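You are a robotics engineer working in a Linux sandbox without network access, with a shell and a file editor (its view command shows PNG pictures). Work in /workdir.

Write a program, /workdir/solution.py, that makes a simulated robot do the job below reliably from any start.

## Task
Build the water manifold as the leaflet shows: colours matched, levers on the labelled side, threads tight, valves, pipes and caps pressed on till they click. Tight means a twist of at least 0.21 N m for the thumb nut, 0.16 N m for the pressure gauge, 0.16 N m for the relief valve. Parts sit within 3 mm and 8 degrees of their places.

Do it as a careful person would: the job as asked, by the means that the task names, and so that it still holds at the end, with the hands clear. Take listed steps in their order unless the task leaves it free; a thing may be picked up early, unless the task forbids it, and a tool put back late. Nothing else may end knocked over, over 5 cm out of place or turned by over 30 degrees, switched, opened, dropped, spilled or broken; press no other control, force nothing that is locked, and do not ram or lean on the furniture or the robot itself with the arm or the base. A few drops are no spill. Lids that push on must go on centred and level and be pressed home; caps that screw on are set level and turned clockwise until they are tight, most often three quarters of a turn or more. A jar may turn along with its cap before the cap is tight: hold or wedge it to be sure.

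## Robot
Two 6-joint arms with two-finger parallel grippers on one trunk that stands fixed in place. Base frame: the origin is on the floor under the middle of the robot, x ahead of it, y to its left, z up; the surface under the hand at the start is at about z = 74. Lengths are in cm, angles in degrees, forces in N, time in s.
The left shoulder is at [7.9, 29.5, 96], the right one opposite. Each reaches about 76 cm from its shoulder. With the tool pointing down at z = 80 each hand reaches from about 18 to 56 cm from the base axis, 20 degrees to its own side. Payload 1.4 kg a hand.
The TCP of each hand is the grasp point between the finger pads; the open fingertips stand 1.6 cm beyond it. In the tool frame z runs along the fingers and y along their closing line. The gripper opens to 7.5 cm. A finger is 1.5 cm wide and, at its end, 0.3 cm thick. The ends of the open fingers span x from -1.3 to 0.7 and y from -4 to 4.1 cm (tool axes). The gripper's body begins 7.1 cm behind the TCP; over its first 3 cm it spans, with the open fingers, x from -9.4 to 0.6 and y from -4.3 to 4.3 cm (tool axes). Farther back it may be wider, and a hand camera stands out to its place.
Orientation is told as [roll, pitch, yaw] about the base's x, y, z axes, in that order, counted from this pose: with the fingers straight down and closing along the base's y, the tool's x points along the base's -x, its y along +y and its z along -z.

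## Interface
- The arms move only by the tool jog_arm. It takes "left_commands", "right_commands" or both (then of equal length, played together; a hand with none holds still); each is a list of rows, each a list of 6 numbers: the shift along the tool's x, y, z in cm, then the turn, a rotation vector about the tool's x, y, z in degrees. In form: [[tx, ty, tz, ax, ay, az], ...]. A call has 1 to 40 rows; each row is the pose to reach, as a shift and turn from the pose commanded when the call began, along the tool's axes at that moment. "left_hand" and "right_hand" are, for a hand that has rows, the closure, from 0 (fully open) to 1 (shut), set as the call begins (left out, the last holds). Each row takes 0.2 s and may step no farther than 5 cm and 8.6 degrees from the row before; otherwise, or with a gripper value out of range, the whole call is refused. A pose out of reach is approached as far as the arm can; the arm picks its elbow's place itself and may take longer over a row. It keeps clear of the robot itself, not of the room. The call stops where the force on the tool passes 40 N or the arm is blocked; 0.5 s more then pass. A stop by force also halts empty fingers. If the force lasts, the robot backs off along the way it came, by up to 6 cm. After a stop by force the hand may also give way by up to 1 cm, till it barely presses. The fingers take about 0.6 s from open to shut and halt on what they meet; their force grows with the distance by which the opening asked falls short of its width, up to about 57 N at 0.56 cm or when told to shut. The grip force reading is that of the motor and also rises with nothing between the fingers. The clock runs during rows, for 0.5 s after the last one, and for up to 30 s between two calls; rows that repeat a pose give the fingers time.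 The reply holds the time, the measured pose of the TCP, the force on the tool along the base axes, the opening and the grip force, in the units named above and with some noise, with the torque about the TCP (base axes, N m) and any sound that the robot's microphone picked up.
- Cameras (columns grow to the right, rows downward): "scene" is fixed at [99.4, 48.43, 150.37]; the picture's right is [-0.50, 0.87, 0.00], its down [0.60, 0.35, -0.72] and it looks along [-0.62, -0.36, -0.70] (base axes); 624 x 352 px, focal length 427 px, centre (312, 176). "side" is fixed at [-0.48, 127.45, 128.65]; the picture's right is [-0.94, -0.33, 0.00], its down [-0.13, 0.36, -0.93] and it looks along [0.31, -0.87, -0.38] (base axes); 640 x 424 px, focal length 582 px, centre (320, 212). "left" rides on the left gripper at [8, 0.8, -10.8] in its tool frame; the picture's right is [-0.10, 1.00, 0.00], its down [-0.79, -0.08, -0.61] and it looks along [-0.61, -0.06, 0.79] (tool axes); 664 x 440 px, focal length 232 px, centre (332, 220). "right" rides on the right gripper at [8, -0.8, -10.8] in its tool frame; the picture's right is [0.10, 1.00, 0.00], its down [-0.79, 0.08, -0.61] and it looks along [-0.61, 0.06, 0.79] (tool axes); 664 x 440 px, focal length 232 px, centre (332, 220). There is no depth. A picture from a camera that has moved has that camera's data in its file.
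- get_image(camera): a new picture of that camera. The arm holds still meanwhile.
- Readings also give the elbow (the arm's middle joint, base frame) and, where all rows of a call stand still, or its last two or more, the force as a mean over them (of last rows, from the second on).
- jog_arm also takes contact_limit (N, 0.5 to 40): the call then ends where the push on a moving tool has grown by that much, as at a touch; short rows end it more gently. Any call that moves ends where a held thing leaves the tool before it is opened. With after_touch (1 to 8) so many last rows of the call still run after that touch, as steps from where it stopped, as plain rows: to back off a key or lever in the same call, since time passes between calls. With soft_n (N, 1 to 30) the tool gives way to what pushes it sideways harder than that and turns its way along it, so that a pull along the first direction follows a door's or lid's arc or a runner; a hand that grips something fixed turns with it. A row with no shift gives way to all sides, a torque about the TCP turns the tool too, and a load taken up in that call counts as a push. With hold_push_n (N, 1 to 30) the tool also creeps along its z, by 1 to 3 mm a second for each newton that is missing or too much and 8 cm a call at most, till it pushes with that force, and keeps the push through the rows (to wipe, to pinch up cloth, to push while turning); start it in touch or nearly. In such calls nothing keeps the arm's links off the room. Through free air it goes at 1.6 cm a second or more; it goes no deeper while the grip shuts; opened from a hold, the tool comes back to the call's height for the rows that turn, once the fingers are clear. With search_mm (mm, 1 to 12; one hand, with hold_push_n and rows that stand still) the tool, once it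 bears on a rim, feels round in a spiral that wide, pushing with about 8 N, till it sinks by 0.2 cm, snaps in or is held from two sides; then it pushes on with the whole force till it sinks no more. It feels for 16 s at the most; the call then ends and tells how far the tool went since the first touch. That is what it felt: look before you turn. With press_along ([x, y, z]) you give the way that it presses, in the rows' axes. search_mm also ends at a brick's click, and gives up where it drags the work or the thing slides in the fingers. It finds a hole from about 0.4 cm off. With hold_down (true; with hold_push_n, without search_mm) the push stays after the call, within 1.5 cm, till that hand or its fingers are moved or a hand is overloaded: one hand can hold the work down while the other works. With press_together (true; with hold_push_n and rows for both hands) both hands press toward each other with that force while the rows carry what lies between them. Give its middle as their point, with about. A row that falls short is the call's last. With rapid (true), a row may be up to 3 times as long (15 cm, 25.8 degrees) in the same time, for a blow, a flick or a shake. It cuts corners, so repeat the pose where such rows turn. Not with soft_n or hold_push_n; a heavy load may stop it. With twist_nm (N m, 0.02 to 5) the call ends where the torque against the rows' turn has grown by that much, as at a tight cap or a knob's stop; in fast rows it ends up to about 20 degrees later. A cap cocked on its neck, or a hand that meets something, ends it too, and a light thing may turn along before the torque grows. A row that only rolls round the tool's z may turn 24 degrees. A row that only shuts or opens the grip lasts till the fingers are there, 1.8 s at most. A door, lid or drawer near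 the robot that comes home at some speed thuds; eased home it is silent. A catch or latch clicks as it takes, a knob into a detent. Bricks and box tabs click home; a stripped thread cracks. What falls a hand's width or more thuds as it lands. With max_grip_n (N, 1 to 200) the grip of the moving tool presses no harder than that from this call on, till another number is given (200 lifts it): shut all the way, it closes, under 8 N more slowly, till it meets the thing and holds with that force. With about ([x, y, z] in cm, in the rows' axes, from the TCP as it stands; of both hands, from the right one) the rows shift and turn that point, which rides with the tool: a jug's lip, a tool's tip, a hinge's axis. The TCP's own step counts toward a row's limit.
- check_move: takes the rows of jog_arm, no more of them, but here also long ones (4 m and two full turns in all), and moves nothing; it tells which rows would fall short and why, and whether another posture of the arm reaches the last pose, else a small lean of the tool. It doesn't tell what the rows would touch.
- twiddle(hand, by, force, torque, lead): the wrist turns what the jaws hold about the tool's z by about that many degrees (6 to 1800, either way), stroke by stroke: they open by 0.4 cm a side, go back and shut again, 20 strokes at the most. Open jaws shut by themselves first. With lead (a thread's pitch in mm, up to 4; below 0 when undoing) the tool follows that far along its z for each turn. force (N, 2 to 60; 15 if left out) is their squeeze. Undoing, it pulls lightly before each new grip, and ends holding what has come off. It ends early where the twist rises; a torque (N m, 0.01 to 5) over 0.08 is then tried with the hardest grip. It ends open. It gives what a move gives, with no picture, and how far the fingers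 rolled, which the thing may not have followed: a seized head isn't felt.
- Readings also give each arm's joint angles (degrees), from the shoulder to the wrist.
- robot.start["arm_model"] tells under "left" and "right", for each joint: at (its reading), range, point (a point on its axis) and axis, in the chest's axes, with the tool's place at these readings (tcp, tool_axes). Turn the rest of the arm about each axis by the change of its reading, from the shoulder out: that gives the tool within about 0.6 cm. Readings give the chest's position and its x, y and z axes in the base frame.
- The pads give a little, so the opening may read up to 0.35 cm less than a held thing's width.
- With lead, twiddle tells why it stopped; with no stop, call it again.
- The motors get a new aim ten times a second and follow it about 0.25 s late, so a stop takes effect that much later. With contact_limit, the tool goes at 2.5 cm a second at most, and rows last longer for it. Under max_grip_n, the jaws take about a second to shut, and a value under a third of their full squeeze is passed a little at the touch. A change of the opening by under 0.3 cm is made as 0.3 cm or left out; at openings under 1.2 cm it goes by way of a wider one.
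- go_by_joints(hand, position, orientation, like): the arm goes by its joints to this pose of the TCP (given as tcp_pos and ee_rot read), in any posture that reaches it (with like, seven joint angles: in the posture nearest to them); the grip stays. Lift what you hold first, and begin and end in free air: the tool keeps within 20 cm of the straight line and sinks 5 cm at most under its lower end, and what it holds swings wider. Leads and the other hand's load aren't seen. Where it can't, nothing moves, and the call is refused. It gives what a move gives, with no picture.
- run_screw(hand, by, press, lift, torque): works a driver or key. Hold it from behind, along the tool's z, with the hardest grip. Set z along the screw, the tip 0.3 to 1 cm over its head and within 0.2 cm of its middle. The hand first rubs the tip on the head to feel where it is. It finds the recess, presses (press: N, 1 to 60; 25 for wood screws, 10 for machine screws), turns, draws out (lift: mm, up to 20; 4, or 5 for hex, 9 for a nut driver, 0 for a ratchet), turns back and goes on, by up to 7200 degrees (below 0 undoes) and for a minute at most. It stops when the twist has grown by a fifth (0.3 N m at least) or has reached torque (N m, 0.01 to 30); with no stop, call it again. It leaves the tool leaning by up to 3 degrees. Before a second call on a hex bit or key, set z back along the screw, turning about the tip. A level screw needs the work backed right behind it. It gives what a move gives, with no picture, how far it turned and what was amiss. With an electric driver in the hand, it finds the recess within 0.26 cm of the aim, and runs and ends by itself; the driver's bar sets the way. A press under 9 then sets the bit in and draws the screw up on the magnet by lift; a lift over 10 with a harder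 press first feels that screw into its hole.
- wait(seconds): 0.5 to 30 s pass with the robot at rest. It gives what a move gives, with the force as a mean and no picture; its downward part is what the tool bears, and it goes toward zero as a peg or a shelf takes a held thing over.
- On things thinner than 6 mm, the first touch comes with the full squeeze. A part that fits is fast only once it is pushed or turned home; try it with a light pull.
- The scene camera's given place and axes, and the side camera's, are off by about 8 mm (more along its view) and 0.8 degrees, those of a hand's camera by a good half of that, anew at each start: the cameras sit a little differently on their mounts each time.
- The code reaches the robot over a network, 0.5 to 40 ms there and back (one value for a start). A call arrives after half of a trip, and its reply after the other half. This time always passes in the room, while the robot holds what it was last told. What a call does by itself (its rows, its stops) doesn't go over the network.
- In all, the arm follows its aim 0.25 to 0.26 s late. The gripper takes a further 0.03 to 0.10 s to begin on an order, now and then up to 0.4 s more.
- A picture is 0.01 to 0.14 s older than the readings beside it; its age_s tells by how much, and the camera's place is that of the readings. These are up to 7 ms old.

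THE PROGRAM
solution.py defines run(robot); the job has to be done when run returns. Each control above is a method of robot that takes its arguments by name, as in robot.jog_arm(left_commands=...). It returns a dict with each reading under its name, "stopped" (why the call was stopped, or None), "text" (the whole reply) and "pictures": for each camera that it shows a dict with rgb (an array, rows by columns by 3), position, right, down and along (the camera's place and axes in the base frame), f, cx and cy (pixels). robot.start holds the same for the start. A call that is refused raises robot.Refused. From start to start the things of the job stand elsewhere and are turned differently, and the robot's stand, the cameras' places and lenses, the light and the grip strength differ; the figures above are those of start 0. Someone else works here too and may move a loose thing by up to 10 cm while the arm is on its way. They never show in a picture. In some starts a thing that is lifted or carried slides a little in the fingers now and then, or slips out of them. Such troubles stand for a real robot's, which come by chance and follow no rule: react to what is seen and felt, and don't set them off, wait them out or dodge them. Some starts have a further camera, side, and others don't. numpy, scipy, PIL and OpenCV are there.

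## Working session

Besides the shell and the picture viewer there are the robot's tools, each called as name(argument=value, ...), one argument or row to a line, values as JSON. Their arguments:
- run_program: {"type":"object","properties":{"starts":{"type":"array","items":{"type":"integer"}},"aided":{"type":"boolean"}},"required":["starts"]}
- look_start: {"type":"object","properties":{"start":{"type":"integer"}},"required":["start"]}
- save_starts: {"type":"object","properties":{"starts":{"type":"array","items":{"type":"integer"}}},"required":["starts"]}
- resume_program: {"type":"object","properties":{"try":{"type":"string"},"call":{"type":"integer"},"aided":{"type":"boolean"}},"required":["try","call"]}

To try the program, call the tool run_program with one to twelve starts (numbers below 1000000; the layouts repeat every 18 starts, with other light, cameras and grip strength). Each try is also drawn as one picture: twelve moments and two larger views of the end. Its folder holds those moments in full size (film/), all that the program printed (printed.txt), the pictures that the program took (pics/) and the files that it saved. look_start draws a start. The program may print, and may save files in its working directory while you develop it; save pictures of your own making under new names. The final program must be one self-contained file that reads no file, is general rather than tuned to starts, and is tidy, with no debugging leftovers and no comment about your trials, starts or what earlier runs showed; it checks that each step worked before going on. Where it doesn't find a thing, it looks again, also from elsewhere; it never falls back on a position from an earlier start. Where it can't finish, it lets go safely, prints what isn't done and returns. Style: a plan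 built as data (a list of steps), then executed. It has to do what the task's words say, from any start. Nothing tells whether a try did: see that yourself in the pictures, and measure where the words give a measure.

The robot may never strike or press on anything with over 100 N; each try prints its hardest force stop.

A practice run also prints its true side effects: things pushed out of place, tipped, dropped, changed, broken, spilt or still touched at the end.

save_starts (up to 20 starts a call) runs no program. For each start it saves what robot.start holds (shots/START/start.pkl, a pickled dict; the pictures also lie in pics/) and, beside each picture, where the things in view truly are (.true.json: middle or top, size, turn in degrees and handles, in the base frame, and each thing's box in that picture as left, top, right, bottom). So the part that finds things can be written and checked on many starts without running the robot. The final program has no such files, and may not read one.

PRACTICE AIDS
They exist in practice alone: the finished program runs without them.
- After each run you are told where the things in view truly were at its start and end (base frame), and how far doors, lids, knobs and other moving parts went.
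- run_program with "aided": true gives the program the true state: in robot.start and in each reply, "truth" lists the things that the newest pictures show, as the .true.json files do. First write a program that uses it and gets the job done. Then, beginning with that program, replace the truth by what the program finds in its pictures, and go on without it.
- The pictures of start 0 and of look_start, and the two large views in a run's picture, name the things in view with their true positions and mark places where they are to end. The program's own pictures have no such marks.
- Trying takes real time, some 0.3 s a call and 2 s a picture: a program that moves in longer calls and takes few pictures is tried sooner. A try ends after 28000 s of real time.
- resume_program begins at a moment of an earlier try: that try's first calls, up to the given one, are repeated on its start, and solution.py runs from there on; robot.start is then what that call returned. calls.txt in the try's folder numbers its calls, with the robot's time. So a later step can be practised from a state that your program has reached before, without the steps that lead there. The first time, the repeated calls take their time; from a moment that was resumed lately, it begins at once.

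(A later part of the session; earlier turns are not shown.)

```bash
cd /workdir && cat src/27_colours.py src/30_vision.py src/35_detect.py
```

```text
# Each colour is a mixture of Gaussians over log red, log green/red and log blue/red, all relative to the table's
# wood. A row holds the colour, a weight, the mean and the lower triangle of the covariance's square root.
SHADES = [
    (WOOD, 0.02, -0.48, -0.05, -0.10, 0.203, 0.007, 0.033, 0.007, 0.050, 0.056),
    (WOOD, 0.05, -0.41, -0.04, -0.08, 0.204, 0.009, 0.031, 0.013, 0.044, 0.055),
    (WOOD, 0.93, 0.09, 0.01, 0.02, 0.153, 0.007, 0.024, 0.018, 0.017, 0.043),
    (BRASS, 0.09, -0.30, -0.08, -0.30, 0.338, 0.080, 0.071, 0.217, 0.175, 0.123),
    (BRASS, 0.38, -0.27, -0.22, -0.84, 0.150, 0.008, 0.040, 0.001, 0.077, 0.096),
    (BRASS, 0.45, 0.03, -0.06, -0.44, 0.228, 0.032, 0.036, 0.069, 0.062, 0.076),
    (BRASS, 0.08, 0.39, 0.17, 0.21, 0.116, 0.010, 0.056, 0.003, 0.173, 0.142),
    (BLACK, 0.10, -0.91, 0.06, 0.20, 0.558, -0.040, 0.047, -0.113, 0.088, 0.061),
    (BLACK, 0.35, -1.10, 0.06, 0.21, 0.200, 0.004, 0.040, 0.004, 0.062, 0.058),
    (BLACK, 0.55, -0.71, 0.14, 0.40, 0.223, 0.012, 0.028, 0.029, 0.025, 0.045),
    (RED, 0.08, -0.45, -0.31, -0.85, 0.145, 0.017, 0.057, -0.040, -0.029, 0.142),
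    (RED, 0.92, -0.14, -0.62, -0.61, 0.220, 0.046, 0.117, 0.116, 0.100, 0.083),
    (GREEN, 0.63, -0.86, 0.56, 0.26, 0.121, -0.021, 0.065, -0.019, 0.055, 0.042),
    (GREEN, 0.37, -0.46, 0.48, 0.34, 0.223, -0.034, 0.165, 0.032, 0.191, 0.065),
    (BLUE, 0.91, -1.01, 0.37, 1.00, 0.202, -0.009, 0.098, -0.015, 0.158, 0.054),
    (BLUE, 0.09, -0.48, 0.07, 0.36, 0.258, -0.031, 0.084, -0.129, 0.202, 0.094),
    (WHITE, 0.04, -0.38, 0.08, 0.22, 0.266, 0.012, 0.029, 0.027, 0.036, 0.050),
    (WHITE, 0.96, -0.08, 0.10, 0.26, 0.202, 0.018, 0.030, 0.044, 0.040, 0.049),
    (GREY, 0.02, -0.55, 0.20, 0.52, 0.194, 0.009, 0.024, 0.021, 0.013, 0.038),
    (GREY, 0.98, -0.31, 0.22, 0.55, 0.147, 0.000, 0.023, 0.001, 0.011, 0.037),
    (STEEL, 0.10, -0.39, 0.10, 0.31, 0.250, -0.012, 0.044, -0.033, 0.071, 0.059),
    (STEEL, 0.90, 0.13, 0.16, 0.43, 0.256, 0.026, 0.032, 0.058, 0.036, 0.046),
    (COPPER, 0.70, -0.08, -0.23, -0.34, 0.292, 0.048, 0.057, 0.079, 0.112, 0.063),
    (COPPER, 0.19, -0.15, 0.00, 0.16, 0.292, 0.076, 0.092, 0.130, 0.155, 0.065),
    (COPPER, 0.11, 0.37, 0.11, 0.29, 0.125, 0.018, 0.096, 0.020, 0.184, 0.074),
    (YELLOW, 0.52, 0.15, 0.00, -0.90, 0.169, 0.001, 0.044, -0.004, -0.003, 0.199),
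    (YELLOW, 0.48, 0.15, 0.00, -0.92, 0.169, 0.001, 0.045, -0.001, 0.001, 0.185),
]


# ---------------------------------------------------------------- pictures

class Palette:
    """Tells colours apart in one camera's pictures, with the wooden table as the reference."""

    LEVELS = 56
    STEPS = np.round(np.sqrt(np.arange(256) / 255) * (LEVELS - 1)).astype(np.int32)

    def __init__(self, wood):
        values = 255 * np.linspace(0, 1, self.LEVELS) ** 2
        logs = np.log(np.c_[tuple(combinations(values, values, values))] + 6) - np.log(wood + 6)
        logs[:, 1:] -= logs[:, :1]
        density = np.zeros((COLOURS, len(logs)))
        for colour, weight, *numbers in SHADES:
            root = np.zeros((3, 3))
            root[np.tril_indices(3)] = numbers[3:]
            apart = (logs - numbers[:3]) @ np.linalg.inv(root).T
            density[colour] += weight / root.diagonal().prod() * (1 + dot(apart, apart) / 12) ** -7.5
        density[WOOD] *= 4
        second, first = np.sort(density, axis=0)[-2:]
        rival = np.where(density == first, second, first)
        self.table = np.round(255 * density / (density + 0.3 * rival + 0.02)).astype(np.uint8)
        self.table[SHINY] = 128

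    def index(self, rgb):
        steps = self.STEPS[cv2.GaussianBlur(rgb, (0, 0), 0.6)]
        return (steps[..., 0] * self.LEVELS + steps[..., 1]) * self.LEVELS + steps[..., 2]


class Shot:
    """A hand camera's picture with the pose from which it was taken."""

    def __init__(self, picture, camera, palette, hand=(), told=None):
        self.rgb = np.ascontiguousarray(picture["rgb"], np.uint8)
        self.focal, self.centre = picture["f"], np.array([picture["cx"], picture["cy"]])
        self.extent = np.array(self.rgb.shape[1::-1])
        self.camera, self.palette, self.hand, self.told = camera, palette, list(hand), told
        self.shades = Palette.index(palette, self.rgb) if palette else None
        self.open = cv2.erode(1 - self.cover(self.fingers()), np.ones((5, 5)), borderValue=0)

    def odds(self, colour):
        """For each pixel, from 0 to 1, how well it goes with a colour."""
        return self.palette.table[colour][self.shades] / np.float32(255)

    def odds_at(self, colours, pixels):
        columns, rows = self.cells(pixels)
        return self.palette.table[colours, self.shades[rows, columns]] / np.float32(255)

    def cells(self, pixels):
        return (np.clip(pixels[..., k], 0, self.extent[k] - 1).astype(np.int32) for k in (0, 1))

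    def shows(self, points, mask=None):
        """Which points lie in the picture, clear of the hand."""
        columns, rows = self.cells(self.project(points))
        ahead = (points - self.origin) @ self.camera[:3, 2] > 2
        return ahead & ((self.open if mask is None else mask)[rows, columns] > 0)

    def cover(self, bodies):
        """The picture's pixels that some (solids, pose) pairs would fill."""
        mask = np.zeros(self.rgb.shape[:2], np.uint8)
        for solids, frame in bodies:
            for solid in solids:
                corners = apply(frame, solid.corners)
                if ((corners - self.origin) @ self.camera[:3, 2]).max() > 1:
                    hull = cv2.convexHull(np.round(4 * self.project(corners) - 2).astype(np.int32))
                    cv2.fillConvexPoly(mask, hull, 1, shift=2)
        return mask

    @property
    def origin(self):
        return self.camera[:3, 3]

    def fingers(self):
        return [(solids, self.camera @ frame) for solids, frame in self.hand]

    def project(self, points):
        local = (np.asarray(points) - self.origin) @ self.camera[:3, :3]
        return self.centre + self.focal * local[..., :2] / np.maximum(local[..., 2:], 0.5)

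    def rays(self, pixels):
        flat = (np.asarray(pixels, float) - self.centre) / self.focal
        return unit(np.concatenate([flat, np.ones(flat.shape[:-1] + (1,))], -1) @ self.camera[:3, :3].T)

    def at_height(self, pixels, height):
        rays = self.rays(pixels)
        return self.origin + rays * (height - self.origin[2]) / np.minimum(rays[..., 2:], -1e-3)

    def inside(self, pixels, border=2):
        return ((pixels > border) & (pixels < self.extent - border)).all(-1)

    @staticmethod
    def sample(image, pixels):
        """The image's values at a two-dimensional array of pixels."""
        grid = (pixels - 0.5).astype(np.float32)
        return cv2.remap(image.astype(np.float32, copy=False), grid, None, cv2.INTER_LINEAR, borderMode=cv2.BORDER_REPLICATE)


def wood_colour(shots):
    """The usual colour of the table before the robot."""
    points = np.c_[tuple(combinations(np.arange(24, 52, 0.5), np.arange(-45, 45, 0.5), [TABLE]))]
    rgb = np.vstack([shot.sample(shot.rgb, shot.project(points[shot.shows(points)])[None])[0] for shot in shots])
    return np.median(rgb[rgb[:, 0] >= min(1.3, np.median(rgb[:, 0] / (rgb[:, 2] + 1))) * rgb[:, 2]], 0)


def outline(shot, solids, frame, others, spacing):
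    """Points on a thing's visible colour edges: place on the thing, pixel, normal, colours inside and outside."""
    points, normals = [], []
    for solid in solids:
        corners = apply(frame, solid.corners)
        hull = cv2.convexHull(shot.project(corners).astype(np.float32), returnPoints=False)[:, 0]
        ring = corners[np.r_[hull, hull[0]]]
        steps = np.diff(shot.project(ring), axis=0)
        run = np.r_[0, np.cumsum(np.linalg.norm(steps, axis=1))]
        along = np.arange(spacing / 2, min(run[-1], 3000), spacing)
        side = np.searchsorted(run, along) - 1
        share = (along - run[side]) / (run[side + 1] - run[side])
        points.append(ring[side] + share[:, None] * (ring[side + 1] - ring[side]))
        normals.append(unit(steps[side] @ [[0, -1], [1, 0]]))
    points, normals = np.vstack(points), np.vstack(normals)
    pixels = shot.project(points)
    keep = shot.inside(pixels, 4) & ((points - shot.origin) @ shot.camera[:3, 2] > 2)
    points, pixels, normals = points[keep], pixels[keep], normals[keep]
    count = len(points)
    rays = shot.rays(np.vstack([pixels - 0.4 * normals, pixels + 0.8 * normals, pixels + 3 * normals,
                                pixels - 3 * normals]))
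    own_depth, own = cast([(solids, frame)], shot.origin, rays[:2 * count])
    other_depth, other = cast(others, shot.origin, rays)
    distance = np.linalg.norm(points - shot.origin, axis=1)
    outer = np.where(own_depth[count:] < other_depth[count:2 * count], own[count:], other[count:2 * count])
    keep = (own_depth[:count] < distance + 0.3) & (own_depth[count:] > distance - 0.3) & (outer != own[:count])
    keep &= own[:count] != SHINY
    keep &= (other_depth.reshape(4, -1) > distance).all(0) & (own_depth[:count] > distance - 1.5)
    return apply(inverse(frame), points[keep]), pixels[keep], normals[keep], own[:count][keep], outer[keep]


def find_edges(shot, pixels, normals, inner, outer, reach):
    """How far along each normal the picture turns from the inner colour to the outer; NaN where it does not."""
    offsets = np.arange(-reach - 3, reach + 3.01, 0.5)
    lines = pixels[:, None] + offsets[None, :, None] * normals[:, None]
    rows = np.arange(len(pixels))
    rgb = ndimage.gaussian_filter1d(shot.sample(shot.rgb, lines), 1.2, axis=1)
    chance = ndimage.uniform_filter1d(shot.odds_at(inner[:, None], lines), 4, axis=1)
    fits = np.roll(chance, 4, 1) * (1 - np.roll(chance, -3, 1))
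    step = np.roll(rgb, -4, 1) - np.roll(rgb, 4, 1)
    slope = np.maximum((np.gradient(rgb, axis=1) * unit(step)).sum(-1), 0)
    peaks = (slope >= np.roll(slope, 1, 1)) & (slope > np.roll(slope, -1, 1)) & (abs(offsets) <= reach)
    score = peaks * fits * np.minimum(slope / (0.03 * rgb.max(-1) + 2), 1.5) * shot.inside(lines, 3)
    best = (score * (1 - 0.4 * (offsets / reach) ** 2)).argmax(1).clip(1, len(offsets) - 2)
    before, peak, after = slope[rows, best - 1], slope[rows, best], slope[rows, best + 1]
    found = offsets[best] + 0.25 * (before - after) / np.minimum(before - 2 * peak + after, -1e-6)
    return np.where(score[rows, best] > 0.12, found, np.nan)


@dataclass
class Fit:
    frame: np.ndarray
    information: np.ndarray
    hits: int
    share: float


def refine(shots, solids, frame, spread, others=(), reaches=(6, 4, 2.5, 1.5), spacing=2.0):
    """Fits a thing's pose to its edges. The spread is the covariance of the twist from the given pose."""
    prior, stiffness = frame, np.linalg.inv(spread + 1e-10 * np.eye(6))
    information, hits, total = np.zeros((6, 6)), 0, 0
    for reach in reaches:
        marks, total = [], 0
        for shot in shots:
            points, pixels, normals, inner, outer = outline(shot, solids, frame, [*others, *shot.fingers()], spacing)
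            total += len(points)
            if len(points):
                offsets = find_edges(shot, pixels, normals, inner, outer, reach)
                good = np.isfinite(offsets)
                marks.append((shot, points[good], (pixels + offsets[:, None] * normals)[good], normals[good]))
        if sum(len(mark[1]) for mark in marks) < 8:
            return Fit(frame, np.zeros((6, 6)), 0, 0.0)
        for scale in max(reach / 4, 0.4) * np.array([3, 1.5, 1, 1]):
            misses, slopes = map(np.concatenate, zip(*(edge_misses(frame, *mark) for mark in marks)))
            weights = 1 / (1 + (misses / scale) ** 2) ** 2 / scale ** 2 * min(spacing / 6, 1)
            information = slopes.T @ (slopes * weights[:, None])
            pull = slopes.T @ (weights * misses) + stiffness @ twist_between(frame, prior)
            frame = nudged(frame, np.linalg.solve(information + stiffness, pull))
        hits = int((abs(misses) < 0.8).sum())
    return Fit(frame, information, hits, hits / max(total, 1))


def edge_misses(frame, shot, points, pixels, normals):
    """How far the found edges lie from the model's, in pixels, and how a twist of the thing changes that."""
    world = apply(frame, points)
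    local = (world - shot.origin) @ shot.camera[:3, :3]
    flat = local[:, :2] / local[:, 2:]
    push = shot.focal / local[:, 2:] * np.c_[normals, -(normals * flat).sum(1)] @ shot.camera[:3, :3].T
    misses = ((pixels - shot.centre - shot.focal * flat) * normals).sum(1)
    return misses, np.c_[np.cross(world - frame[:3, 3], push), push]


def carried(covariance, start, end):
    """A twist's covariance about one point, told about another."""
    change = np.eye(6)
    change[3:, :3] = np.cross(np.eye(3), end - start).T
    return change @ covariance @ change.T


def spreads(tilt, spin, across, up):
    return np.diag([tilt * DEG, tilt * DEG, spin * DEG, across, across, up]) ** 2


# ---------------------------------------------------------------- finding parts

def likeness(shots, kind, frame, shifts=np.zeros((1, 3)), masks=None):
    """How much the pictures look like a part at a pose, for each of some shifts of it.

    Gives the share, from -1 to 1, and the area in square cm that speaks for it.
    """
    total, seen, area = np.zeros(len(shifts)), np.zeros(len(shifts)), 0.0
    centre = apply(frame, kind.middle) + shifts.mean(0)
    for shot, mask in zip(shots, masks or [shot.open for shot in shots]):
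        points, colours, count, face = kind.face(unit(centre - shot.origin) @ frame[:3, :3])
        local = ((apply(frame, points) - shot.origin) @ shot.camera[:3, :3]).astype(np.float32)
        local = local + (shifts @ shot.camera[:3, :3]).astype(np.float32)[:, None]
        columns, rows = shot.cells(shot.centre + shot.focal * local[..., :2] / np.maximum(local[..., 2:], 0.5))
        shown = mask[rows, columns]
        odds = shot.palette.table[colours, shot.shades[rows, columns]] * shown / np.float32(255)
        part = shown[:, :count].mean(1)
        total += 2 * odds[:, :count].mean(1) - part - 0.8 * odds[:, count:].mean(1)
        seen += part
        area += face / len(shots)
    share = total / np.maximum(seen, max(0.7, 0.4 * len(shots)))
    return share, share * area


def best_shots(shots, point, count=3):
    """The few pictures that show a place best."""
    near = point + np.array([[0, 0, 0], [2, 0, 0], [-2, 0, 0], [0, 2, 0], [0, -2, 0], [0, 0, 2]])
    seen = [shot for shot in shots if shot.shows(near).sum() >= 4]
    return sorted(seen, key=lambda shot: size(point - shot.origin) ** 2 / max(shot.origin[2] - point[2], 1)
                  + 5 * (~shot.shows(near)).sum())[:count]


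def postures(kind):
    """The ways in which a part may rest on a floor, each with its middle over the origin."""
    count = 90 if kind is BAR else 16
    for rest in kind.rests:
        level = abs(rest[2, 2]) > 0.99
        for yaw in np.arange(1 if level and not kind.keyed else count) * 2 * math.pi / count:
            yield pose(rotation=about(Z, yaw)) @ rest


def polish(shots, kind, frame, masks=None):
    """Slides and turns a part on its floor till the pictures fit best."""
    level = abs(frame[2, 2]) > 0.99 and not kind.keyed
    for step in (0.25, 0.12):
        shifts = np.c_[tuple(combinations(*[step * np.arange(-2, 3)] * 2, [0]))]
        turns = [0] if level else step / kind.reach * np.array([0, -1, 1, -2, 2])
        frames = [swing(about(Z, yaw), apply(frame, kind.middle)) @ frame for yaw in turns]
        shares = np.array([likeness(shots, kind, each, shifts, masks)[0] for each in frames])
        best, shift = np.unravel_index(shares.argmax(), shares.shape)
        frame = shifted(frames[best], shifts[shift])
    return frame


def proposals(shots, kind, places, masks):
    """Likely poses of a part with its middle over some of these places."""
    found = []
    tiles = np.unique(np.floor(places[:, :2] / 6), axis=0, return_inverse=True)[1].ravel()
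    for tile in range(tiles.max() + 1 if len(tiles) else 0):
        shifts = places[tiles == tile]
        views = best_shots(shots, shifts.mean(0) + Z)
        if views:
            covers = [masks[shot] for shot in views]
            frames = list(postures(kind))
            shares, areas = np.array([likeness(views, kind, frame, shifts, covers) for frame in frames]).swapaxes(0, 1)
            for _ in range(3):
                best, shift = np.unravel_index(areas.argmax(), areas.shape)
                if shares[best, shift] < 0.1:
                    break
                found.append((kind, polish(views, kind, shifted(frames[best], shifts[shift]), covers), views))
                areas[best, np.linalg.norm(shifts - shifts[shift], axis=1) < 2] = -1
                areas[:, np.linalg.norm(shifts - shifts[shift], axis=1) < (0.6 if len(frames) > 40 else 2)] -= 1
    return found


def hints(shots, masks, colour, places):
    """Which places of a level grid have this colour somewhere above them."""
    best = 0
    for height in (1.0, 2.2, 3.6):
        points = places + Z * height
        shown = np.array([shot.shows(points, masks[shot]) & (np.linalg.norm(points - shot.origin, axis=-1) < 50)
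                          for shot in shots])
        odds = np.array([shot.odds_at(colour, shot.project(points)) for shot in shots])
        best = np.maximum(best, (odds * shown).sum(0) / np.maximum(shown.sum(0), 1))
    return best > 0.4


def overlap(first, second):
    """Whether two parts' solids run deep into each other."""
    if size(first.centre - second.centre) > first.kind.reach + second.kind.reach:
        return False
    for a, b in ((first, second), (second, first)):
        points = apply(inverse(b.frame) @ a.frame, np.vstack([a.kind.skin, a.kind.middle]))
        if min(solid.distance(points).min() for solid in b.kind.solids) < -0.45:
            return True
    return False


def find_parts(shots, scene, wanted, around, span, known):
    """Looks for loose parts within a span of a point. Wanted counts the kinds; known parts are left out."""
    cell = 0.45
    places = np.stack(np.meshgrid(*(around[k] + np.arange(-span[k], span[k], cell) for k in (0, 1)), [0],
                                  indexing="ij"), -1)[:, :, 0]
    places[..., 2] = scene.floor(places)
    others = [part.body for part in known] + scene.leaflet + [(TRUNK, scene.trunk)]
    masks = {shot: shot.open * (1 - shot.cover(others)) for shot in shots}
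    colours = {kind: {solid.colour for solid in kind.solids} - {SHINY, STEEL} for kind in wanted}
    apart = {colour: cell * ndimage.distance_transform_edt(~hints(shots, masks, colour, places))
             for colour in set().union(*colours.values())}
    candidates = []
    for kind in wanted:
        if kind is BAR:
            near = ndimage.uniform_filter((apart[COPPER] < 2) * 1.0, 30)
            near = (near > 0.8 * near.max()) & (apart[COPPER] < 3)
        else:
            distances = np.array([apart[colour] for colour in colours[kind]])
            near = (distances.min(0) < 0.5) & (distances.max(0) < kind.reach - 0.3)
        candidates += proposals(shots, kind, places[near], masks)
    found = []
    while candidates:
        scores = np.array([likeness(views, kind, frame, masks=[masks[shot] for shot in views])
                           for kind, frame, views in candidates])[..., 0]
        worth = scores[:, 1] * np.maximum(scores[:, 0], 0)
        kind, frame, views = candidates.pop(worth.argmax())
        part = Part(kind, frame)
        if worth.max() < 0.3:
            break
        if scores[worth.argmax(), 0] > 0.25 and not any(overlap(part, other) for other in [*known, *found]):
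            part.frame = refine(views, kind.solids, frame, rest_spread(kind, frame), others[:len(known)]
                                + [each.body for each in found], (4, 2.5, 1.5)).frame
            part.share = scores[worth.argmax(), 0]
            found.append(part)
            for shot in shots:
                masks[shot] = masks[shot] * (1 - shot.cover([part.body]))
            candidates = [each for each in candidates if sum(p.kind is each[0] for p in found) < wanted[each[0]]]
    return found


def rest_spread(kind, frame, across=0.4):
    """How far a resting part may be from a rough pose."""
    upright = abs(frame[2, 2]) > 0.99
    spin = 2 if kind is BAR else 12
    spread = spreads(0.3 if upright else 3, 0.01 if upright and not kind.keyed else spin, across, 0.12)
    return carried(spread, apply(frame, kind.middle), frame[:3, 3])
```

```bash
cd /workdir && cat src/40_arm.py src/45_scene.py src/50_motion.py src/60_world.py
```

```text
# ---------------------------------------------------------------- arm geometry and calibration

class Chain:
    """Forward and inverse kinematics of one arm as its motors tell them."""

    JOINTS = [0, 1, 3, 4, 5, 6]
    MASSES = np.array([[0, 0, 0, 0, 0, 0, 0], [0, 0.7, 0.7, 0, 0, 0, 0], [0, 0, 0.5, 0.5, 0, 0, 0],
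                       [0, 0, 0, 0, 0.45, 0, 0], [0, 0, 0, 0, 0, 0.4, 0], [0, 0, 0, 0, 0, 0.35, 0.35]])
    SHARES = np.cumsum(MASSES[::-1], 0)[::-1]

    def __init__(self, model, chest):
        def of(key):
            return np.array(model[key], float)[self.JOINTS]
        self.rest, self.limits = of("at") * DEG, of("range") * DEG
        self.points, self.axes = of("point") + chest, unit(of("axis"))
        self.tool = pose(np.array(model["tcp"]) + chest, turn(rotvec_of(np.array(model["tool_axes"]).T)))
        self.wrist = self.points[4] + self.axes[4] * (self.axes[4] @ (self.points[5] - self.points[4]))
        self.wrist_in_tool = apply(inverse(self.tool), self.wrist)

    def forward(self, joints):
        """The tool's pose, and each joint's axis and a point on it."""
        motions = swing(about(self.axes, joints - self.rest), self.points)
        for k in range(1, 6):
            motions[..., k, :, :] = motions[..., k - 1, :, :] @ motions[..., k, :, :]
        return motions[..., 5, :, :] @ self.tool, turned(motions, self.axes), apply(motions, self.points)

    def weight_torques(self, tool, axes, points):
        moments = self.SHARES @ np.concatenate([points, tool[..., None, :3, 3]], -2)
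        levers = moments - self.SHARES.sum(1)[:, None] * points
        return 0.0981 * (axes[..., 1] * levers[..., 0] - axes[..., 0] * levers[..., 1])

    def backward(self, tool):
        """Joint angles for a pose, elbow up; NaN where the arm is too short."""
        axes, points = self.axes, self.points
        pitch = axes[1]
        base = angle_about(axes[0], self.wrist - points[0], apply(tool, self.wrist_in_tool) - points[0])
        flat = swing(about(axes[0], -base), points[0]) @ tool
        change = flat[..., :3, :3] @ self.tool[:3, :3].T
        roll_axis = change @ axes[5]
        side_axis = np.cross(pitch, roll_axis) * np.sign(np.cross(pitch, axes[5]) @ axes[4])
        bend = angle_about(pitch, axes[4], side_axis)
        bent = about(pitch, bend)
        span = apply(flat, self.wrist_in_tool) + bent @ (points[3] - self.wrist) - points[1]
        upper, lower = points[2] - points[1], points[3] - points[2]
        cosine = (dot(span, span) - upper @ upper - lower @ lower) / (2 * size(upper) * size(lower))
        elbow = np.arccos(np.where(abs(cosine) < 1, cosine, np.nan)) - angle_about(pitch, upper, lower)
        shoulder = angle_about(pitch, upper + about(pitch, elbow) @ lower, span)
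        side = angle_about(bent @ axes[4], bent @ axes[5], roll_axis)
        roll = angle_about(roll_axis, bent @ axes[4], change @ axes[4])
        return wrap(self.rest + np.stack([base, shoulder, elbow, bend - shoulder - elbow, side, roll], -1))

    def margin(self, joints):
        """How far the joints stay from their limits; below zero where they cannot be taken."""
        return np.nan_to_num(np.minimum(joints - self.limits[:, 0], self.limits[:, 1] - joints).min(-1), nan=-1.0)


class Calibration:
    """Where the hand camera truly is, given what the motors tell.

    The unknowns are the pose of the arm's foot, the joints' zero errors, their sag under weight and the
    camera's pose on the last link. They are fitted to the views of the mounting plate.
    """

    PRIOR = np.r_[0, -1.0 * DEG, 0, 0, 0, 0, np.zeros(4), np.array([0, 0.1, 0.4, 1.5]) * DEG, np.zeros(6)]
    SPREAD = np.r_[np.array([0.6, 0.8, 8.0]) * DEG, 6.0, 6.0, 0.6, np.array([1.2, 1.0, 2.5, 2.5]) * DEG,
                   np.array([0.05, 0.08, 0.2, 0.6]) * DEG, np.array([0.6, 0.6, 4.0]) * DEG, 0.6, 0.6, 0.6]
    JITTER = np.array([0.09, 0.03, 0.03, 0.04, 0.04, 0.04]) * DEG
    PLAY = 0.11 * DEG

    def __init__(self, chain):
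        self.chain, self.values, self.views = chain, self.PRIOR.copy(), []
        self.covariance = np.diag(self.SPREAD ** 2)

    @property
    def foot(self):
        """The rigid motion from the told pose of the arm's foot to the true one."""
        return pose(self.values[3:6]) @ swing(turn(self.values[:3]), self.chain.points[0])

    def arm_error(self, joints, slack=0.0):
        """The rigid motion from the told pose of the last link to the true one."""
        values = self.values
        told, axes, points = self.chain.forward(joints)
        bent = joints + np.r_[slack, values[6:10], 0]
        bent[..., 1:5] += self.chain.weight_torques(told, axes, points)[..., 1:5] * values[10:14]
        return self.foot @ self.chain.forward(bent)[0] @ inverse(told)

    def mount_error(self, told_lens):
        """The camera's true pose in the told axes of the tool."""
        return nudged(told_lens, self.values[14:])

    def camera(self, joints, slack, told_tool, told_lens):
        return self.arm_error(joints, slack) @ told_tool @ self.mount_error(told_lens)

    def sensitivity(self, joints, camera):
        """The camera's twist for each unknown, and the covariance that the joints' play adds."""
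        tool, axes, points = self.chain.forward(joints)
        at, none = camera[:3, 3], np.zeros((3, 3))
        by_joint = np.c_[axes, np.cross(axes, at - points)]
        weights = self.chain.weight_torques(tool, axes, points)[1:5, None]
        rows = np.vstack([np.c_[np.eye(3), np.cross(np.eye(3), at - points[0])], np.c_[none, np.eye(3)],
                          by_joint[1:5], by_joint[1:5] * weights,
                          np.c_[tool[:3, :3].T, none], np.c_[none, tool[:3, :3].T]])
        play = by_joint.T @ np.diag(self.JITTER ** 2) @ by_joint
        return rows.T, play + np.diag([0.03 * DEG] * 3 + [0.02] * 3) ** 2

    def uncertainty(self, joints, camera):
        slopes, play = self.sensitivity(joints, camera)
        return slopes @ self.covariance @ slopes.T + play

    def learn(self, told, camera, information):
        """Adds a measured camera pose and fits the unknowns anew."""
        slopes, play = self.sensitivity(told[0], camera)
        weight = np.linalg.inv(np.linalg.inv(information + 1e-3 * np.eye(6)) + play)
        self.views.append((told, camera, slopes, weight))
        for _ in range(3):
            normal = np.diag(self.SPREAD ** -2.0)
            pull = normal @ (self.PRIOR - self.values)
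            for view, seen, slopes, weight in self.views:
                miss = twist_between(self.camera(*view), seen)
                trust = 1.0 if seen is camera and _ == 0 else 1 / (1 + miss @ weight @ miss / 40)
                normal = normal + trust * slopes.T @ weight @ slopes
                pull = pull + trust * slopes.T @ weight @ miss
            self.covariance = np.linalg.inv(normal)
            self.values = self.values + self.covariance @ pull


# ---------------------------------------------------------------- what stands on the table

@dataclass(eq=False)
class Part:
    kind: Kind
    frame: np.ndarray
    fitted: bool = False

    @property
    def centre(self):
        return apply(self.frame, self.kind.middle)

    @property
    def body(self):
        return self.kind.solids, self.frame


class Obstacles:
    """The table and some (solids, pose) pairs, ready for tests of clearance."""

    def __init__(self, bodies):
        self.planes, self.boxes = [], []
        for solids, frame in bodies:
            for solid in solids:
                corners = apply(frame, solid.corners)
                self.planes.append(solid.planes @ inverse(frame))
                self.boxes.append([corners.min(0), corners.max(0)])
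        self.boxes = np.array(self.boxes).reshape(-1, 2, 3)

    def gap(self, spheres, enough=1.5):
        """The least distance from some balls to any obstacle, up to what is enough."""
        centres, radii = spheres[:, :3], spheres[:, 3]
        least = min(enough, (centres[:, 2] - radii).min() - TABLE)
        low, high = centres - (radii + enough)[:, None], centres + (radii + enough)[:, None]
        for k in np.flatnonzero((self.boxes[:, 0] < high.max(0)).all(1) & (self.boxes[:, 1] > low.min(0)).all(1)):
            near = np.flatnonzero(low[:, 2] < self.boxes[k, 1, 2])
            near = near[(low[near] < self.boxes[k, 1]).all(1) & (high[near] > self.boxes[k, 0]).all(1)]
            if len(near):
                planes = self.planes[k]
                least = min(least, ((centres[near] @ planes[:, :3].T + planes[:, 3]).max(1) - radii[near]).min())
        return least


def placed(frames, spheres):
    """Balls given in a frame's axes, for one frame or for many."""
    frames = frames.reshape(-1, 4, 4)
    centres = spheres[:, :3] @ frames[:, :3, :3].swapaxes(1, 2) + frames[:, None, :3, 3]
    return np.c_[centres.reshape(-1, 3), np.tile(spheres[:, 3], len(frames))]


class Scene:
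    """All that is known to stand on the table."""

    def __init__(self):
        self.plate, self.trunk, self.trays, self.parts = None, np.eye(4), {}, []
        self.unknown = [([box(WOOD, (0, 90), (-80, 80), (TABLE, TABLE + 8))], np.eye(4))]
        self.leaflet = []

    def fixtures(self):
        found = [] if self.plate is None else [(PLATE + STUDS, self.plate)]
        return found + self.leaflet + [(TRAY + PEGS[side], frame) for side, frame in self.trays.items()]

    def bodies(self, *skip):
        return [part.body for part in self.parts if part not in skip]

    def obstacles(self, *skip):
        return Obstacles([(TRUNK, self.trunk), *self.unknown, *self.fixtures(), *self.bodies(*skip)])

    def floor(self, places):
        """The height of what a loose thing would stand on."""
        height = np.full(places.shape[:-1], TABLE)
        stands = [(self.plate, PLATE_WIDTH, PLATE_LENGTH, PLATE_TOP),
                  *[(frame, TRAY_LENGTH, TRAY_WIDTH, TRAY_FLOOR) for frame in self.trays.values()]]
        for frame, length, width, top in stands:
            local = (places[..., :2] - frame[:2, 3]) @ frame[:2, :2]
            height[(abs(local) < [length / 2, width / 2]).all(-1)] = TABLE + top
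        return height


# ---------------------------------------------------------------- moving and looking with one arm

CLEAR = 1.3


class Arm:
    """One arm with its hand camera. Poses are true ones unless they are called told."""

    def __init__(self, robot, side, scene):
        self.robot, self.side, self.sign, self.scene = robot, side, 1 if side == "left" else -1, scene
        self.chain = Chain(robot.start["arm_model"][side], np.array(robot.start["chest position"]))
        self.calibration = Calibration(self.chain)
        self.joints, self.slack, self.held, self.hold = None, 0.0, None, np.eye(4)
        self.take(robot.wait(seconds=1))
        self.command = self.told
        picture = robot.get_image(camera=side)["pictures"][side]
        self.told_lens = inverse(self.told) @ self.told_camera(picture)
        self.lens = self.told_lens
        self.palette = None

    @staticmethod
    def told_camera(picture):
        axes = np.c_[picture["right"], picture["down"], picture["along"]]
        return pose(picture["position"], turn(rotvec_of(axes)))

    def take(self, reply):
        def reading(name):
            return np.array(reply[f"{self.side}_{name}"], float)
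        rotation = Rotation.from_euler("xyz", reading("ee_rot"), degrees=True).as_matrix()
        self.told = pose(reading("tcp_pos"), rotation @ TOOL_DOWN)
        joints, rough = self.chain.backward(self.told), reading("joint angles")[Chain.JOINTS] * DEG
        if not abs(joints - rough).max() < DEG:
            joints = rough
        if self.joints is not None:
            self.slack = float(np.clip(self.slack - joints[0] + self.joints[0], -Calibration.PLAY, Calibration.PLAY))
        self.joints, self.width, self.force = joints, float(reading("width")), reading("ft_force")
        return reply

    @property
    def tool(self):
        return self.calibration.camera(self.joints, self.slack, self.told, self.told_lens) @ inverse(self.lens)

    @property
    def link_to_tool(self):
        return self.calibration.mount_error(self.told_lens) @ inverse(self.lens)

    def tool_at(self, joints):
        return self.calibration.arm_error(joints) @ self.chain.forward(joints)[0] @ self.link_to_tool

    def solve(self, tool):
        """The joints that put the tool at a true pose, or at each of many; NaN where it is out of reach."""
        link = tool @ inverse(self.link_to_tool)
        joints = self.chain.backward(inverse(self.calibration.arm_error(self.joints)) @ link)
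        for _ in range(3):
            joints = self.chain.backward(inverse(self.calibration.arm_error(joints)) @ link)
        return joints

    def margin(self, tool):
        return self.chain.margin(self.solve(tool))

    def reach(self, tool):
        joints = self.solve(tool)
        if self.chain.margin(joints) < 0:
            raise Trouble(f"the {self.side} arm cannot reach {tool[:3, 3].round(1)}")
        return joints

    def balls_at(self, joints, width):
        """Balls that cover the hand, the wrist and the forearm."""
        points = self.chain.forward(joints)[2].reshape(-1, 6, 3)
        limb = np.vstack([points[:, 4], *[points[:, 3] * (1 - s) + points[:, 2] * s for s in (0, 0.25, 0.5)]])
        return np.vstack([placed(self.tool_at(joints), hand_balls(width)), balls(limb, 5.5)])

    def gap_at(self, joints, obstacles, width=None):
        spheres = self.balls_at(joints, self.width if width is None else width)
        if self.held:
            spheres = np.vstack([spheres, placed(self.tool_at(joints) @ self.hold, balls(self.held.kind.skin, 0))])
        return obstacles.gap(spheres)

    def play(self, poses, width=None, **options):
        """Runs through told poses, one a row. Gives the last reply."""
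        for first in range(0, len(poses), 40):
            batch = poses[first:first + 40]
            steps = [inverse(self.command) @ told for told in batch]
            rows = [[*map(float, step[:3, 3]), *map(float, rotvec_of(step[:3, :3]) / DEG)] for step in steps]
            if width is not None:
                options[f"{self.side}_hand"] = float(np.clip(1 - width / OPEN, 0, 1))
            reply = self.take(self.robot.jog_arm(**{f"{self.side}_commands": rows}, **options))
            self.command = pose(batch[-1][:3, 3], turn(rotvec_of(batch[-1][:3, :3])))
            if "out of reach" in reply["text"] and not reply["stopped"]:
                reply["stopped"] = "a row fell short"
            if reply["stopped"] or "hold_push_n" in options or "soft_n" in options:
                self.command = self.told
                break
        return reply

    def sweep(self, start, goal, stride, twist):
        """Joint angles from one posture to another, in steps no longer than these."""
        count = int(abs(goal - start).max() / twist) + 1
        while True:
            joints = np.linspace(start, goal, count + 1)
            tools = self.chain.forward(joints)[0]
            turns = np.linalg.norm(rotvec_of(tools[1:, :3, :3] @ tools[:-1, :3, :3].swapaxes(1, 2)), axis=1)
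            worst = max(turns.max() / twist, np.linalg.norm(np.diff(tools[:, :3, 3], axis=0), axis=1).max() / stride)
            if worst <= 1:
                return joints[1:]
            count = int(count * worst) + 1

    def route(self, goal, width):
        """Postures that lead to a posture through free air."""
        obstacles, start = self.scene.obstacles(self.held), self.joints
        need = min(CLEAR, self.gap_at(start, obstacles, width) - 0.1, self.gap_at(goal, obstacles, width) - 0.1)

        def free(a, b):
            return self.gap_at(self.sweep(a, b, 1.5, 6 * DEG), obstacles, width) >= need

        def escapes(end):
            tool = self.tool_at(end)
            inwards = unit((self.chain.points[0] - tool[:3, 3]) * [1, 1, 0])
            lifts = [Z * up + inwards * back for up in (4, 8, 13, 18) for back in (0, 3, 8)]
            raised = [joints for joints in self.solve(shifted(tool, lifts)) if self.chain.margin(joints) > 0]
            return [end] + [joints for joints in raised if free(end, joints)]

        if free(start, goal):
            return [goal]
        pairs = sorted(((a, b) for a in escapes(start) for b in escapes(goal)),
                       key=lambda pair: size(pair[0] - start) + size(pair[1] - goal))
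        for a, b in pairs[::1 + len(pairs) // 30]:
            if free(a, b):
                return [a, b, goal]
        high = np.array([0, 0, 105, 60, 90, 0]) * DEG
        for a, b in pairs[::-1 - len(pairs) // 10]:
            way = [a, np.r_[a[0], high[1:5], a[5]], np.r_[b[0], high[1:5], b[5]], b]
            if all(map(free, way, way[1:])):
                return way + [goal]
        raise Trouble(f"the {self.side} arm finds no free way")

    def travel(self, tool, width=None):
        """Goes to a pose through free air."""
        if not abs(self.chain.backward(self.command) - self.joints).max() < 10 * DEG:
            self.play(self.path(self.told, 2.0))
        way = [self.chain.backward(self.command)]
        way += self.route(self.reach(tool), self.width if width is None else max(width, self.width))
        joints = np.vstack([[*self.sweep(a, b, 3.0, 7.5 * DEG), b] for a, b in zip(way, way[1:]) if size(a - b) > 0])
        poses = self.chain.forward(joints)[0]
        for first in range(0, len(poses), 22):
            self.expect_free(self.play(poses[first:first + 22], width))

    def path(self, goal, step):
        twist = twist_between(self.command, goal)
        count = int(max(size(twist[3:]) / step, size(twist[:3]) / (6 * DEG))) + 1
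        return nudged(self.command, twist * np.linspace(0, 1, count + 1)[1:, None])

    def line(self, tool, step=2.0, width=None, **options):
        """Goes straight to a pose."""
        return self.play(self.path(self.chain.forward(self.reach(tool))[0], step), width, **options)

    def shift(self, by, step=2.0, width=None, **options):
        return self.play(self.path(shifted(self.command, by), step), width, **options)

    def expect_free(self, reply):
        if reply["stopped"]:
            raise Trouble(f"the {self.side} arm was stopped: {reply['stopped']}")

    def settle(self, tool, within=0.06, height=0.15, rounds=8):
        """Nudges the soft arm till it rests at a pose."""
        for _ in range(rounds):
            miss = twist_between(self.tool, tool)
            if size(miss[3:5]) < within and abs(miss[5]) < height and size(miss[:3]) < 0.8 * DEG:
                return True
            miss[3:] *= min(1.0, 1.0 / (size(miss[3:]) + 1e-9))
            miss[:3] *= min(0.6, 3 * DEG / (size(miss[:3]) + 1e-9))
            self.play([nudged(self.command, 0.8 * miss)])
        return False

    def look(self):
        self.take(self.robot.wait(seconds=0.5))
        picture = self.robot.get_image(camera=self.side)["pictures"][self.side]
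        told = (self.joints, self.slack, self.told_camera(picture) @ inverse(self.told_lens), self.told_lens)
        hand = [(solids, inverse(self.lens) @ frame) for solids, frame in hand_bodies(self.width)]
        camera = self.calibration.camera(*told)
        if self.palette is None:
            self.palette = Palette(wood_colour([Shot(picture, camera, None, hand)]))
        return Shot(picture, camera, self.palette, hand, told)

    def aimed(self, target, distance, yaw, pitch, roll=0.0, drop=-25 * DEG):
        """Tool poses from which the camera shows a point some angle below the picture's middle."""
        cameras = tool_pose((0, 0, 0), yaw, pitch, roll) @ self.lens
        rays = turned(cameras, [0, math.sin(drop), math.cos(drop)])
        cameras[..., :3, 3] = target - rays * np.asarray(distance)[..., None]
        return cameras @ inverse(self.lens), rays

    def first_free(self, tools, costs):
        """The cheapest of some poses that is in reach and clear of everything."""
        joints, obstacles = self.solve(tools), self.scene.obstacles(self.held)
        order = np.argsort(costs + 0.1 * np.linalg.norm(joints - self.joints, axis=1))
        for k in order[self.chain.margin(joints)[order] > 4 * DEG][:600]:
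            if self.gap_at(joints[k], obstacles) >= 1.5:
                return tools[k]
        raise Trouble(f"the {self.side} arm finds no place to look from")

    def look_at(self, target, distance, along=-Z):
        """Takes a picture of a point from about this far and in about this direction."""
        yaw, pitch, roll, far = combinations(np.arange(-135, 136, 15) * DEG, np.arange(-45, 21, 10) * DEG,
                                             np.arange(-30, 31, 15) * DEG, distance * np.array([0.85, 1, 1.2, 1.5]))
        tools, rays = self.aimed(target, far, yaw, pitch, roll)
        hidden = np.isfinite(cast([(TRUNK, self.scene.trunk)], target + 2 * Z, -rays)[0])
        costs = angle_between(rays, along) + abs(far / distance - 1) + 0.3 * abs(roll) + 5 * hidden
        self.travel(self.first_free(tools, costs))
        return self.look()


# ---------------------------------------------------------------- calibration on the fingers and the plate

def table_map(shot, image, height, origin, shape, cell):
    """An image's values on a level grid; rows run along x, columns along y. Unseen cells are NaN."""
    xs, ys = np.meshgrid(*(origin[k] + cell * np.arange(shape[k]) for k in (0, 1)), indexing="ij")
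    points = np.dstack([xs, ys, np.full(shape, height)])
    return np.where(shot.shows(points), shot.sample(image, shot.project(points)), np.nan)


def search_plate(shot):
    """The plate's rough pose from one picture, or None."""
    origin, cell = np.array([10.0, -50.0]), 0.5
    grey = np.nan_to_num(table_map(shot, shot.odds(GREY), TABLE + PLATE_TOP, origin, (120, 200), cell) - 0.5)
    xs, ys = np.meshgrid(*[cell * np.arange(-42, 43)] * 2, indexing="ij")
    best = (0.3, None)
    for yaw in np.arange(-90, 90, 3) * DEG:
        across, along = xs * math.cos(yaw) + ys * math.sin(yaw), ys * math.cos(yaw) - xs * math.sin(yaw)
        out = np.maximum(abs(across) - PLATE_WIDTH / 2, abs(along) - PLATE_LENGTH / 2)
        kernel = (out < 0) / (out < 0).sum() - ((out > 0) & (out < 2)) / ((out > 0) & (out < 2)).sum()
        score = cv2.filter2D(grey, -1, kernel, borderType=cv2.BORDER_CONSTANT)
        if score.max() > best[0]:
            cells = np.array(np.unravel_index(score.argmax(), score.shape))
            best = (score.max(), pose([*(origin + cell * cells), TABLE], turn(yaw * Z)))
    return best[1]


def sight_plate(arm, shot, plate, others=(), guess=None):
    """Corrects a picture's pose by the plate's edges. Gives the fit, or None if they are not where they should be."""
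    spread = arm.calibration.uncertainty(shot.told[0], shot.camera)
    doubt = 4 * math.sqrt(np.trace(spread[:3, :3]) + np.trace(spread[3:, 3:]) / 400) * shot.focal
    reaches = [reach for reach in (25, 16, 10, 6) if reach < doubt] + [6, 4, 2.5, 1.5]
    spread = carried(4 * spread, shot.origin, plate[:3, 3])
    fit = refine([shot], PLATE, plate if guess is None else guess, spread, others, reaches, spacing=5)
    if fit.hits < 30 or fit.share < 0.5:
        return None
    change = carried(np.linalg.inv(fit.information + 1e-3 * np.eye(6)), fit.frame[:3, 3], shot.origin)
    shot.camera = plate @ inverse(fit.frame) @ shot.camera
    fit.information = np.linalg.inv(change)
    return fit


def sight_fingers(arm, shots):
    """Finds the camera's true place on the hand from the outline of the open fingers."""
    solids = [Solid(apply(frame, solid.corners), BLACK)
              for _, frame in hand_bodies(arm.width)[:2] for solid in FINGER[:2]]
    hilts = [(FINGER[2:], frame) for _, frame in hand_bodies(arm.width)[:2]]
    views = [copy.copy(shot) for shot in shots]
    for view in views:
        view.camera, view.hand = arm.told_lens, []
    _, pixels, normals, _, _ = outline(views[0], solids, np.eye(4), hilts, 2.0)
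    tips = apply(np.eye(4), views[0].at_height(pixels, 0.0))[:, 0] > -6
    shifts = np.c_[tuple(combinations(range(-24, 25), range(-24, 25)))][:, None]
    score = 0
    for view in views:
        light = np.log(cv2.GaussianBlur(view.rgb[..., 0].astype(np.float32), (0, 0), 1) + 10)
        outer, inner = (view.sample(light, (pixels + side * normals)[tips] + shifts) for side in (2, -2))
        score = score + np.clip(outer - inner, -0.2, 0.6).mean(1)
    shift = arm.told_lens[:3, :2] @ shifts[score.argmax(), 0] * size(arm.told_lens[:3, 3]) / views[0].focal
    spread = carried(spreads(0.3, 0.3, 0.4, 0.4), arm.told_lens[:3, 3], np.zeros(3))
    fit = refine(views, solids, pose(shift), spread, hilts, (8, 6, 4, 2.5, 1.5))
    if fit.share < 0.4:
        raise Trouble(f"the {arm.side} camera does not show its fingers clearly")
    arm.lens = inverse(fit.frame) @ arm.told_lens
    return fit


def plate_information(shot, plate, rim):
    """About how much these points of the plate's rim would tell of the camera's pose."""
    pixels = shot.project(rim)
    ends = abs(apply(inverse(plate), rim)[:, 1]) > PLATE_LENGTH / 2 - 0.1
    slopes = []
    for axis, use in ((plate[:3, 1], np.ones(len(rim), bool)), (plate[:3, 0], ends)):
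        normals = unit((shot.project(rim + 0.1 * axis) - pixels) @ [[0, -1], [1, 0]])
        slopes.append(edge_misses(pose(shot.origin), shot, (rim - shot.origin)[use], pixels[use], normals[use])[1])
    slopes = np.vstack(slopes)
    return 4 * slopes.T @ slopes


def telling_view(arm, plate, shot, random):
    """The pose, among many that show the plate well, that adds most to the arm's calibration."""
    count = 1500
    targets = apply(plate, np.c_[random.uniform(-4, 4, count), random.uniform(-10, 10, count), np.zeros(count)])
    tools, rays = arm.aimed(targets, random.uniform(19, 30, count), random.uniform(-100, 100, count) * DEG,
                            random.uniform(-40, 15, count) * DEG, random.uniform(-30, 30, count) * DEG, -20 * DEG)
    joints = arm.solve(tools)
    rim = apply(plate, [(x * PLATE_WIDTH / 2, y * PLATE_LENGTH / 2, PLATE_TOP)
                        for x in (-1, 1) for y in np.linspace(-1, 1, 8)])
    view, costs = copy.copy(shot), np.full(count, 50.0)
    for k in np.flatnonzero((arm.chain.margin(joints) > 4 * DEG) & (rays[:, 2] < -0.8))[:150]:
        view.camera = tools[k] @ arm.lens
        seen = view.shows(rim)
        if seen.sum() >= 11 and seen[[0, 7, 8, 15]].sum() >= 3:
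            spread = arm.calibration.uncertainty(joints[k], view.camera)
            gain = spread @ plate_information(view, plate, rim[seen])
            costs[k] = -np.linalg.slogdet(np.eye(6) + gain)[1]
    return arm.first_free(tools, costs)


def calibrate(arm, scene, views=9):
    """Looks at the plate from many postures till the arm knows where its camera and fingers are."""
    random, shots = np.random.default_rng(0), []
    for x, y, yaw in [(27, 12, -10), (24, 20, 0), (30, 0, -20), (32, 25, -30), (22, 5, 10)]:
        arm.travel(tool_pose((x, y * arm.sign, 96), yaw * arm.sign * DEG, -10 * DEG))
        shots.append(arm.look())
        guess = search_plate(shots[-1])
        fit = None if guess is None else refine(shots[-1:], PLATE, guess, spreads(3, 3, 2, 1.5), (), (16, 10, 6, 3), 5)
        if fit and fit.share > 0.5:
            break
    else:
        raise Trouble("the mounting plate is nowhere to be seen")
    if scene.plate is None:
        scene.plate = pose([*fit.frame[:2, 3], TABLE], about(Z, heading(fit.frame)))
        scene.leaflet = [([Solid([(12 + 0.4 * z + depth, y, z) for z in (0, 30) for y in (-28, 28) for depth in (0, 25)],
                                 WHITE)], scene.plate)]
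    for _ in range(2 * views):
        shot = shots[-1]
        fit = sight_plate(arm, shot, scene.plate, guess=search_plate(shot) if len(arm.calibration.views) < 3 else None)
        if fit:
            arm.calibration.learn(shot.told, shot.camera, fit.information)
            scene.trunk = arm.calibration.foot
        if len(arm.calibration.views) >= views:
            return sight_fingers(arm, shots)
        arm.travel(telling_view(arm, scene.plate, shot, random))
        shots.append(arm.look())
    raise Trouble(f"the {arm.side} camera could not be calibrated on the plate")


def place_trunk(arms, scene):
    """Puts the robot's own body into the scene, between the two arms' feet."""
    told = np.array([arm.chain.points[0] for arm in arms])
    true = np.array([apply(arm.calibration.foot, arm.chain.points[0]) for arm in arms])
    rotation = about(Z, angle_about(Z, told[0] - told[1], true[0] - true[1]))
    scene.trunk = pose((true.mean(0) - rotation @ told.mean(0)) * [1, 1, 0], rotation)


def park(arm):
    arm.travel(arm.calibration.foot @ tool_pose((27, 42 * arm.sign, 98), 20 * arm.sign * DEG), OPEN)


SURVEY = [(-15, 9), (-14, 30), (-14, 50), (3, 50), (3, 32), (11, 40)]
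```

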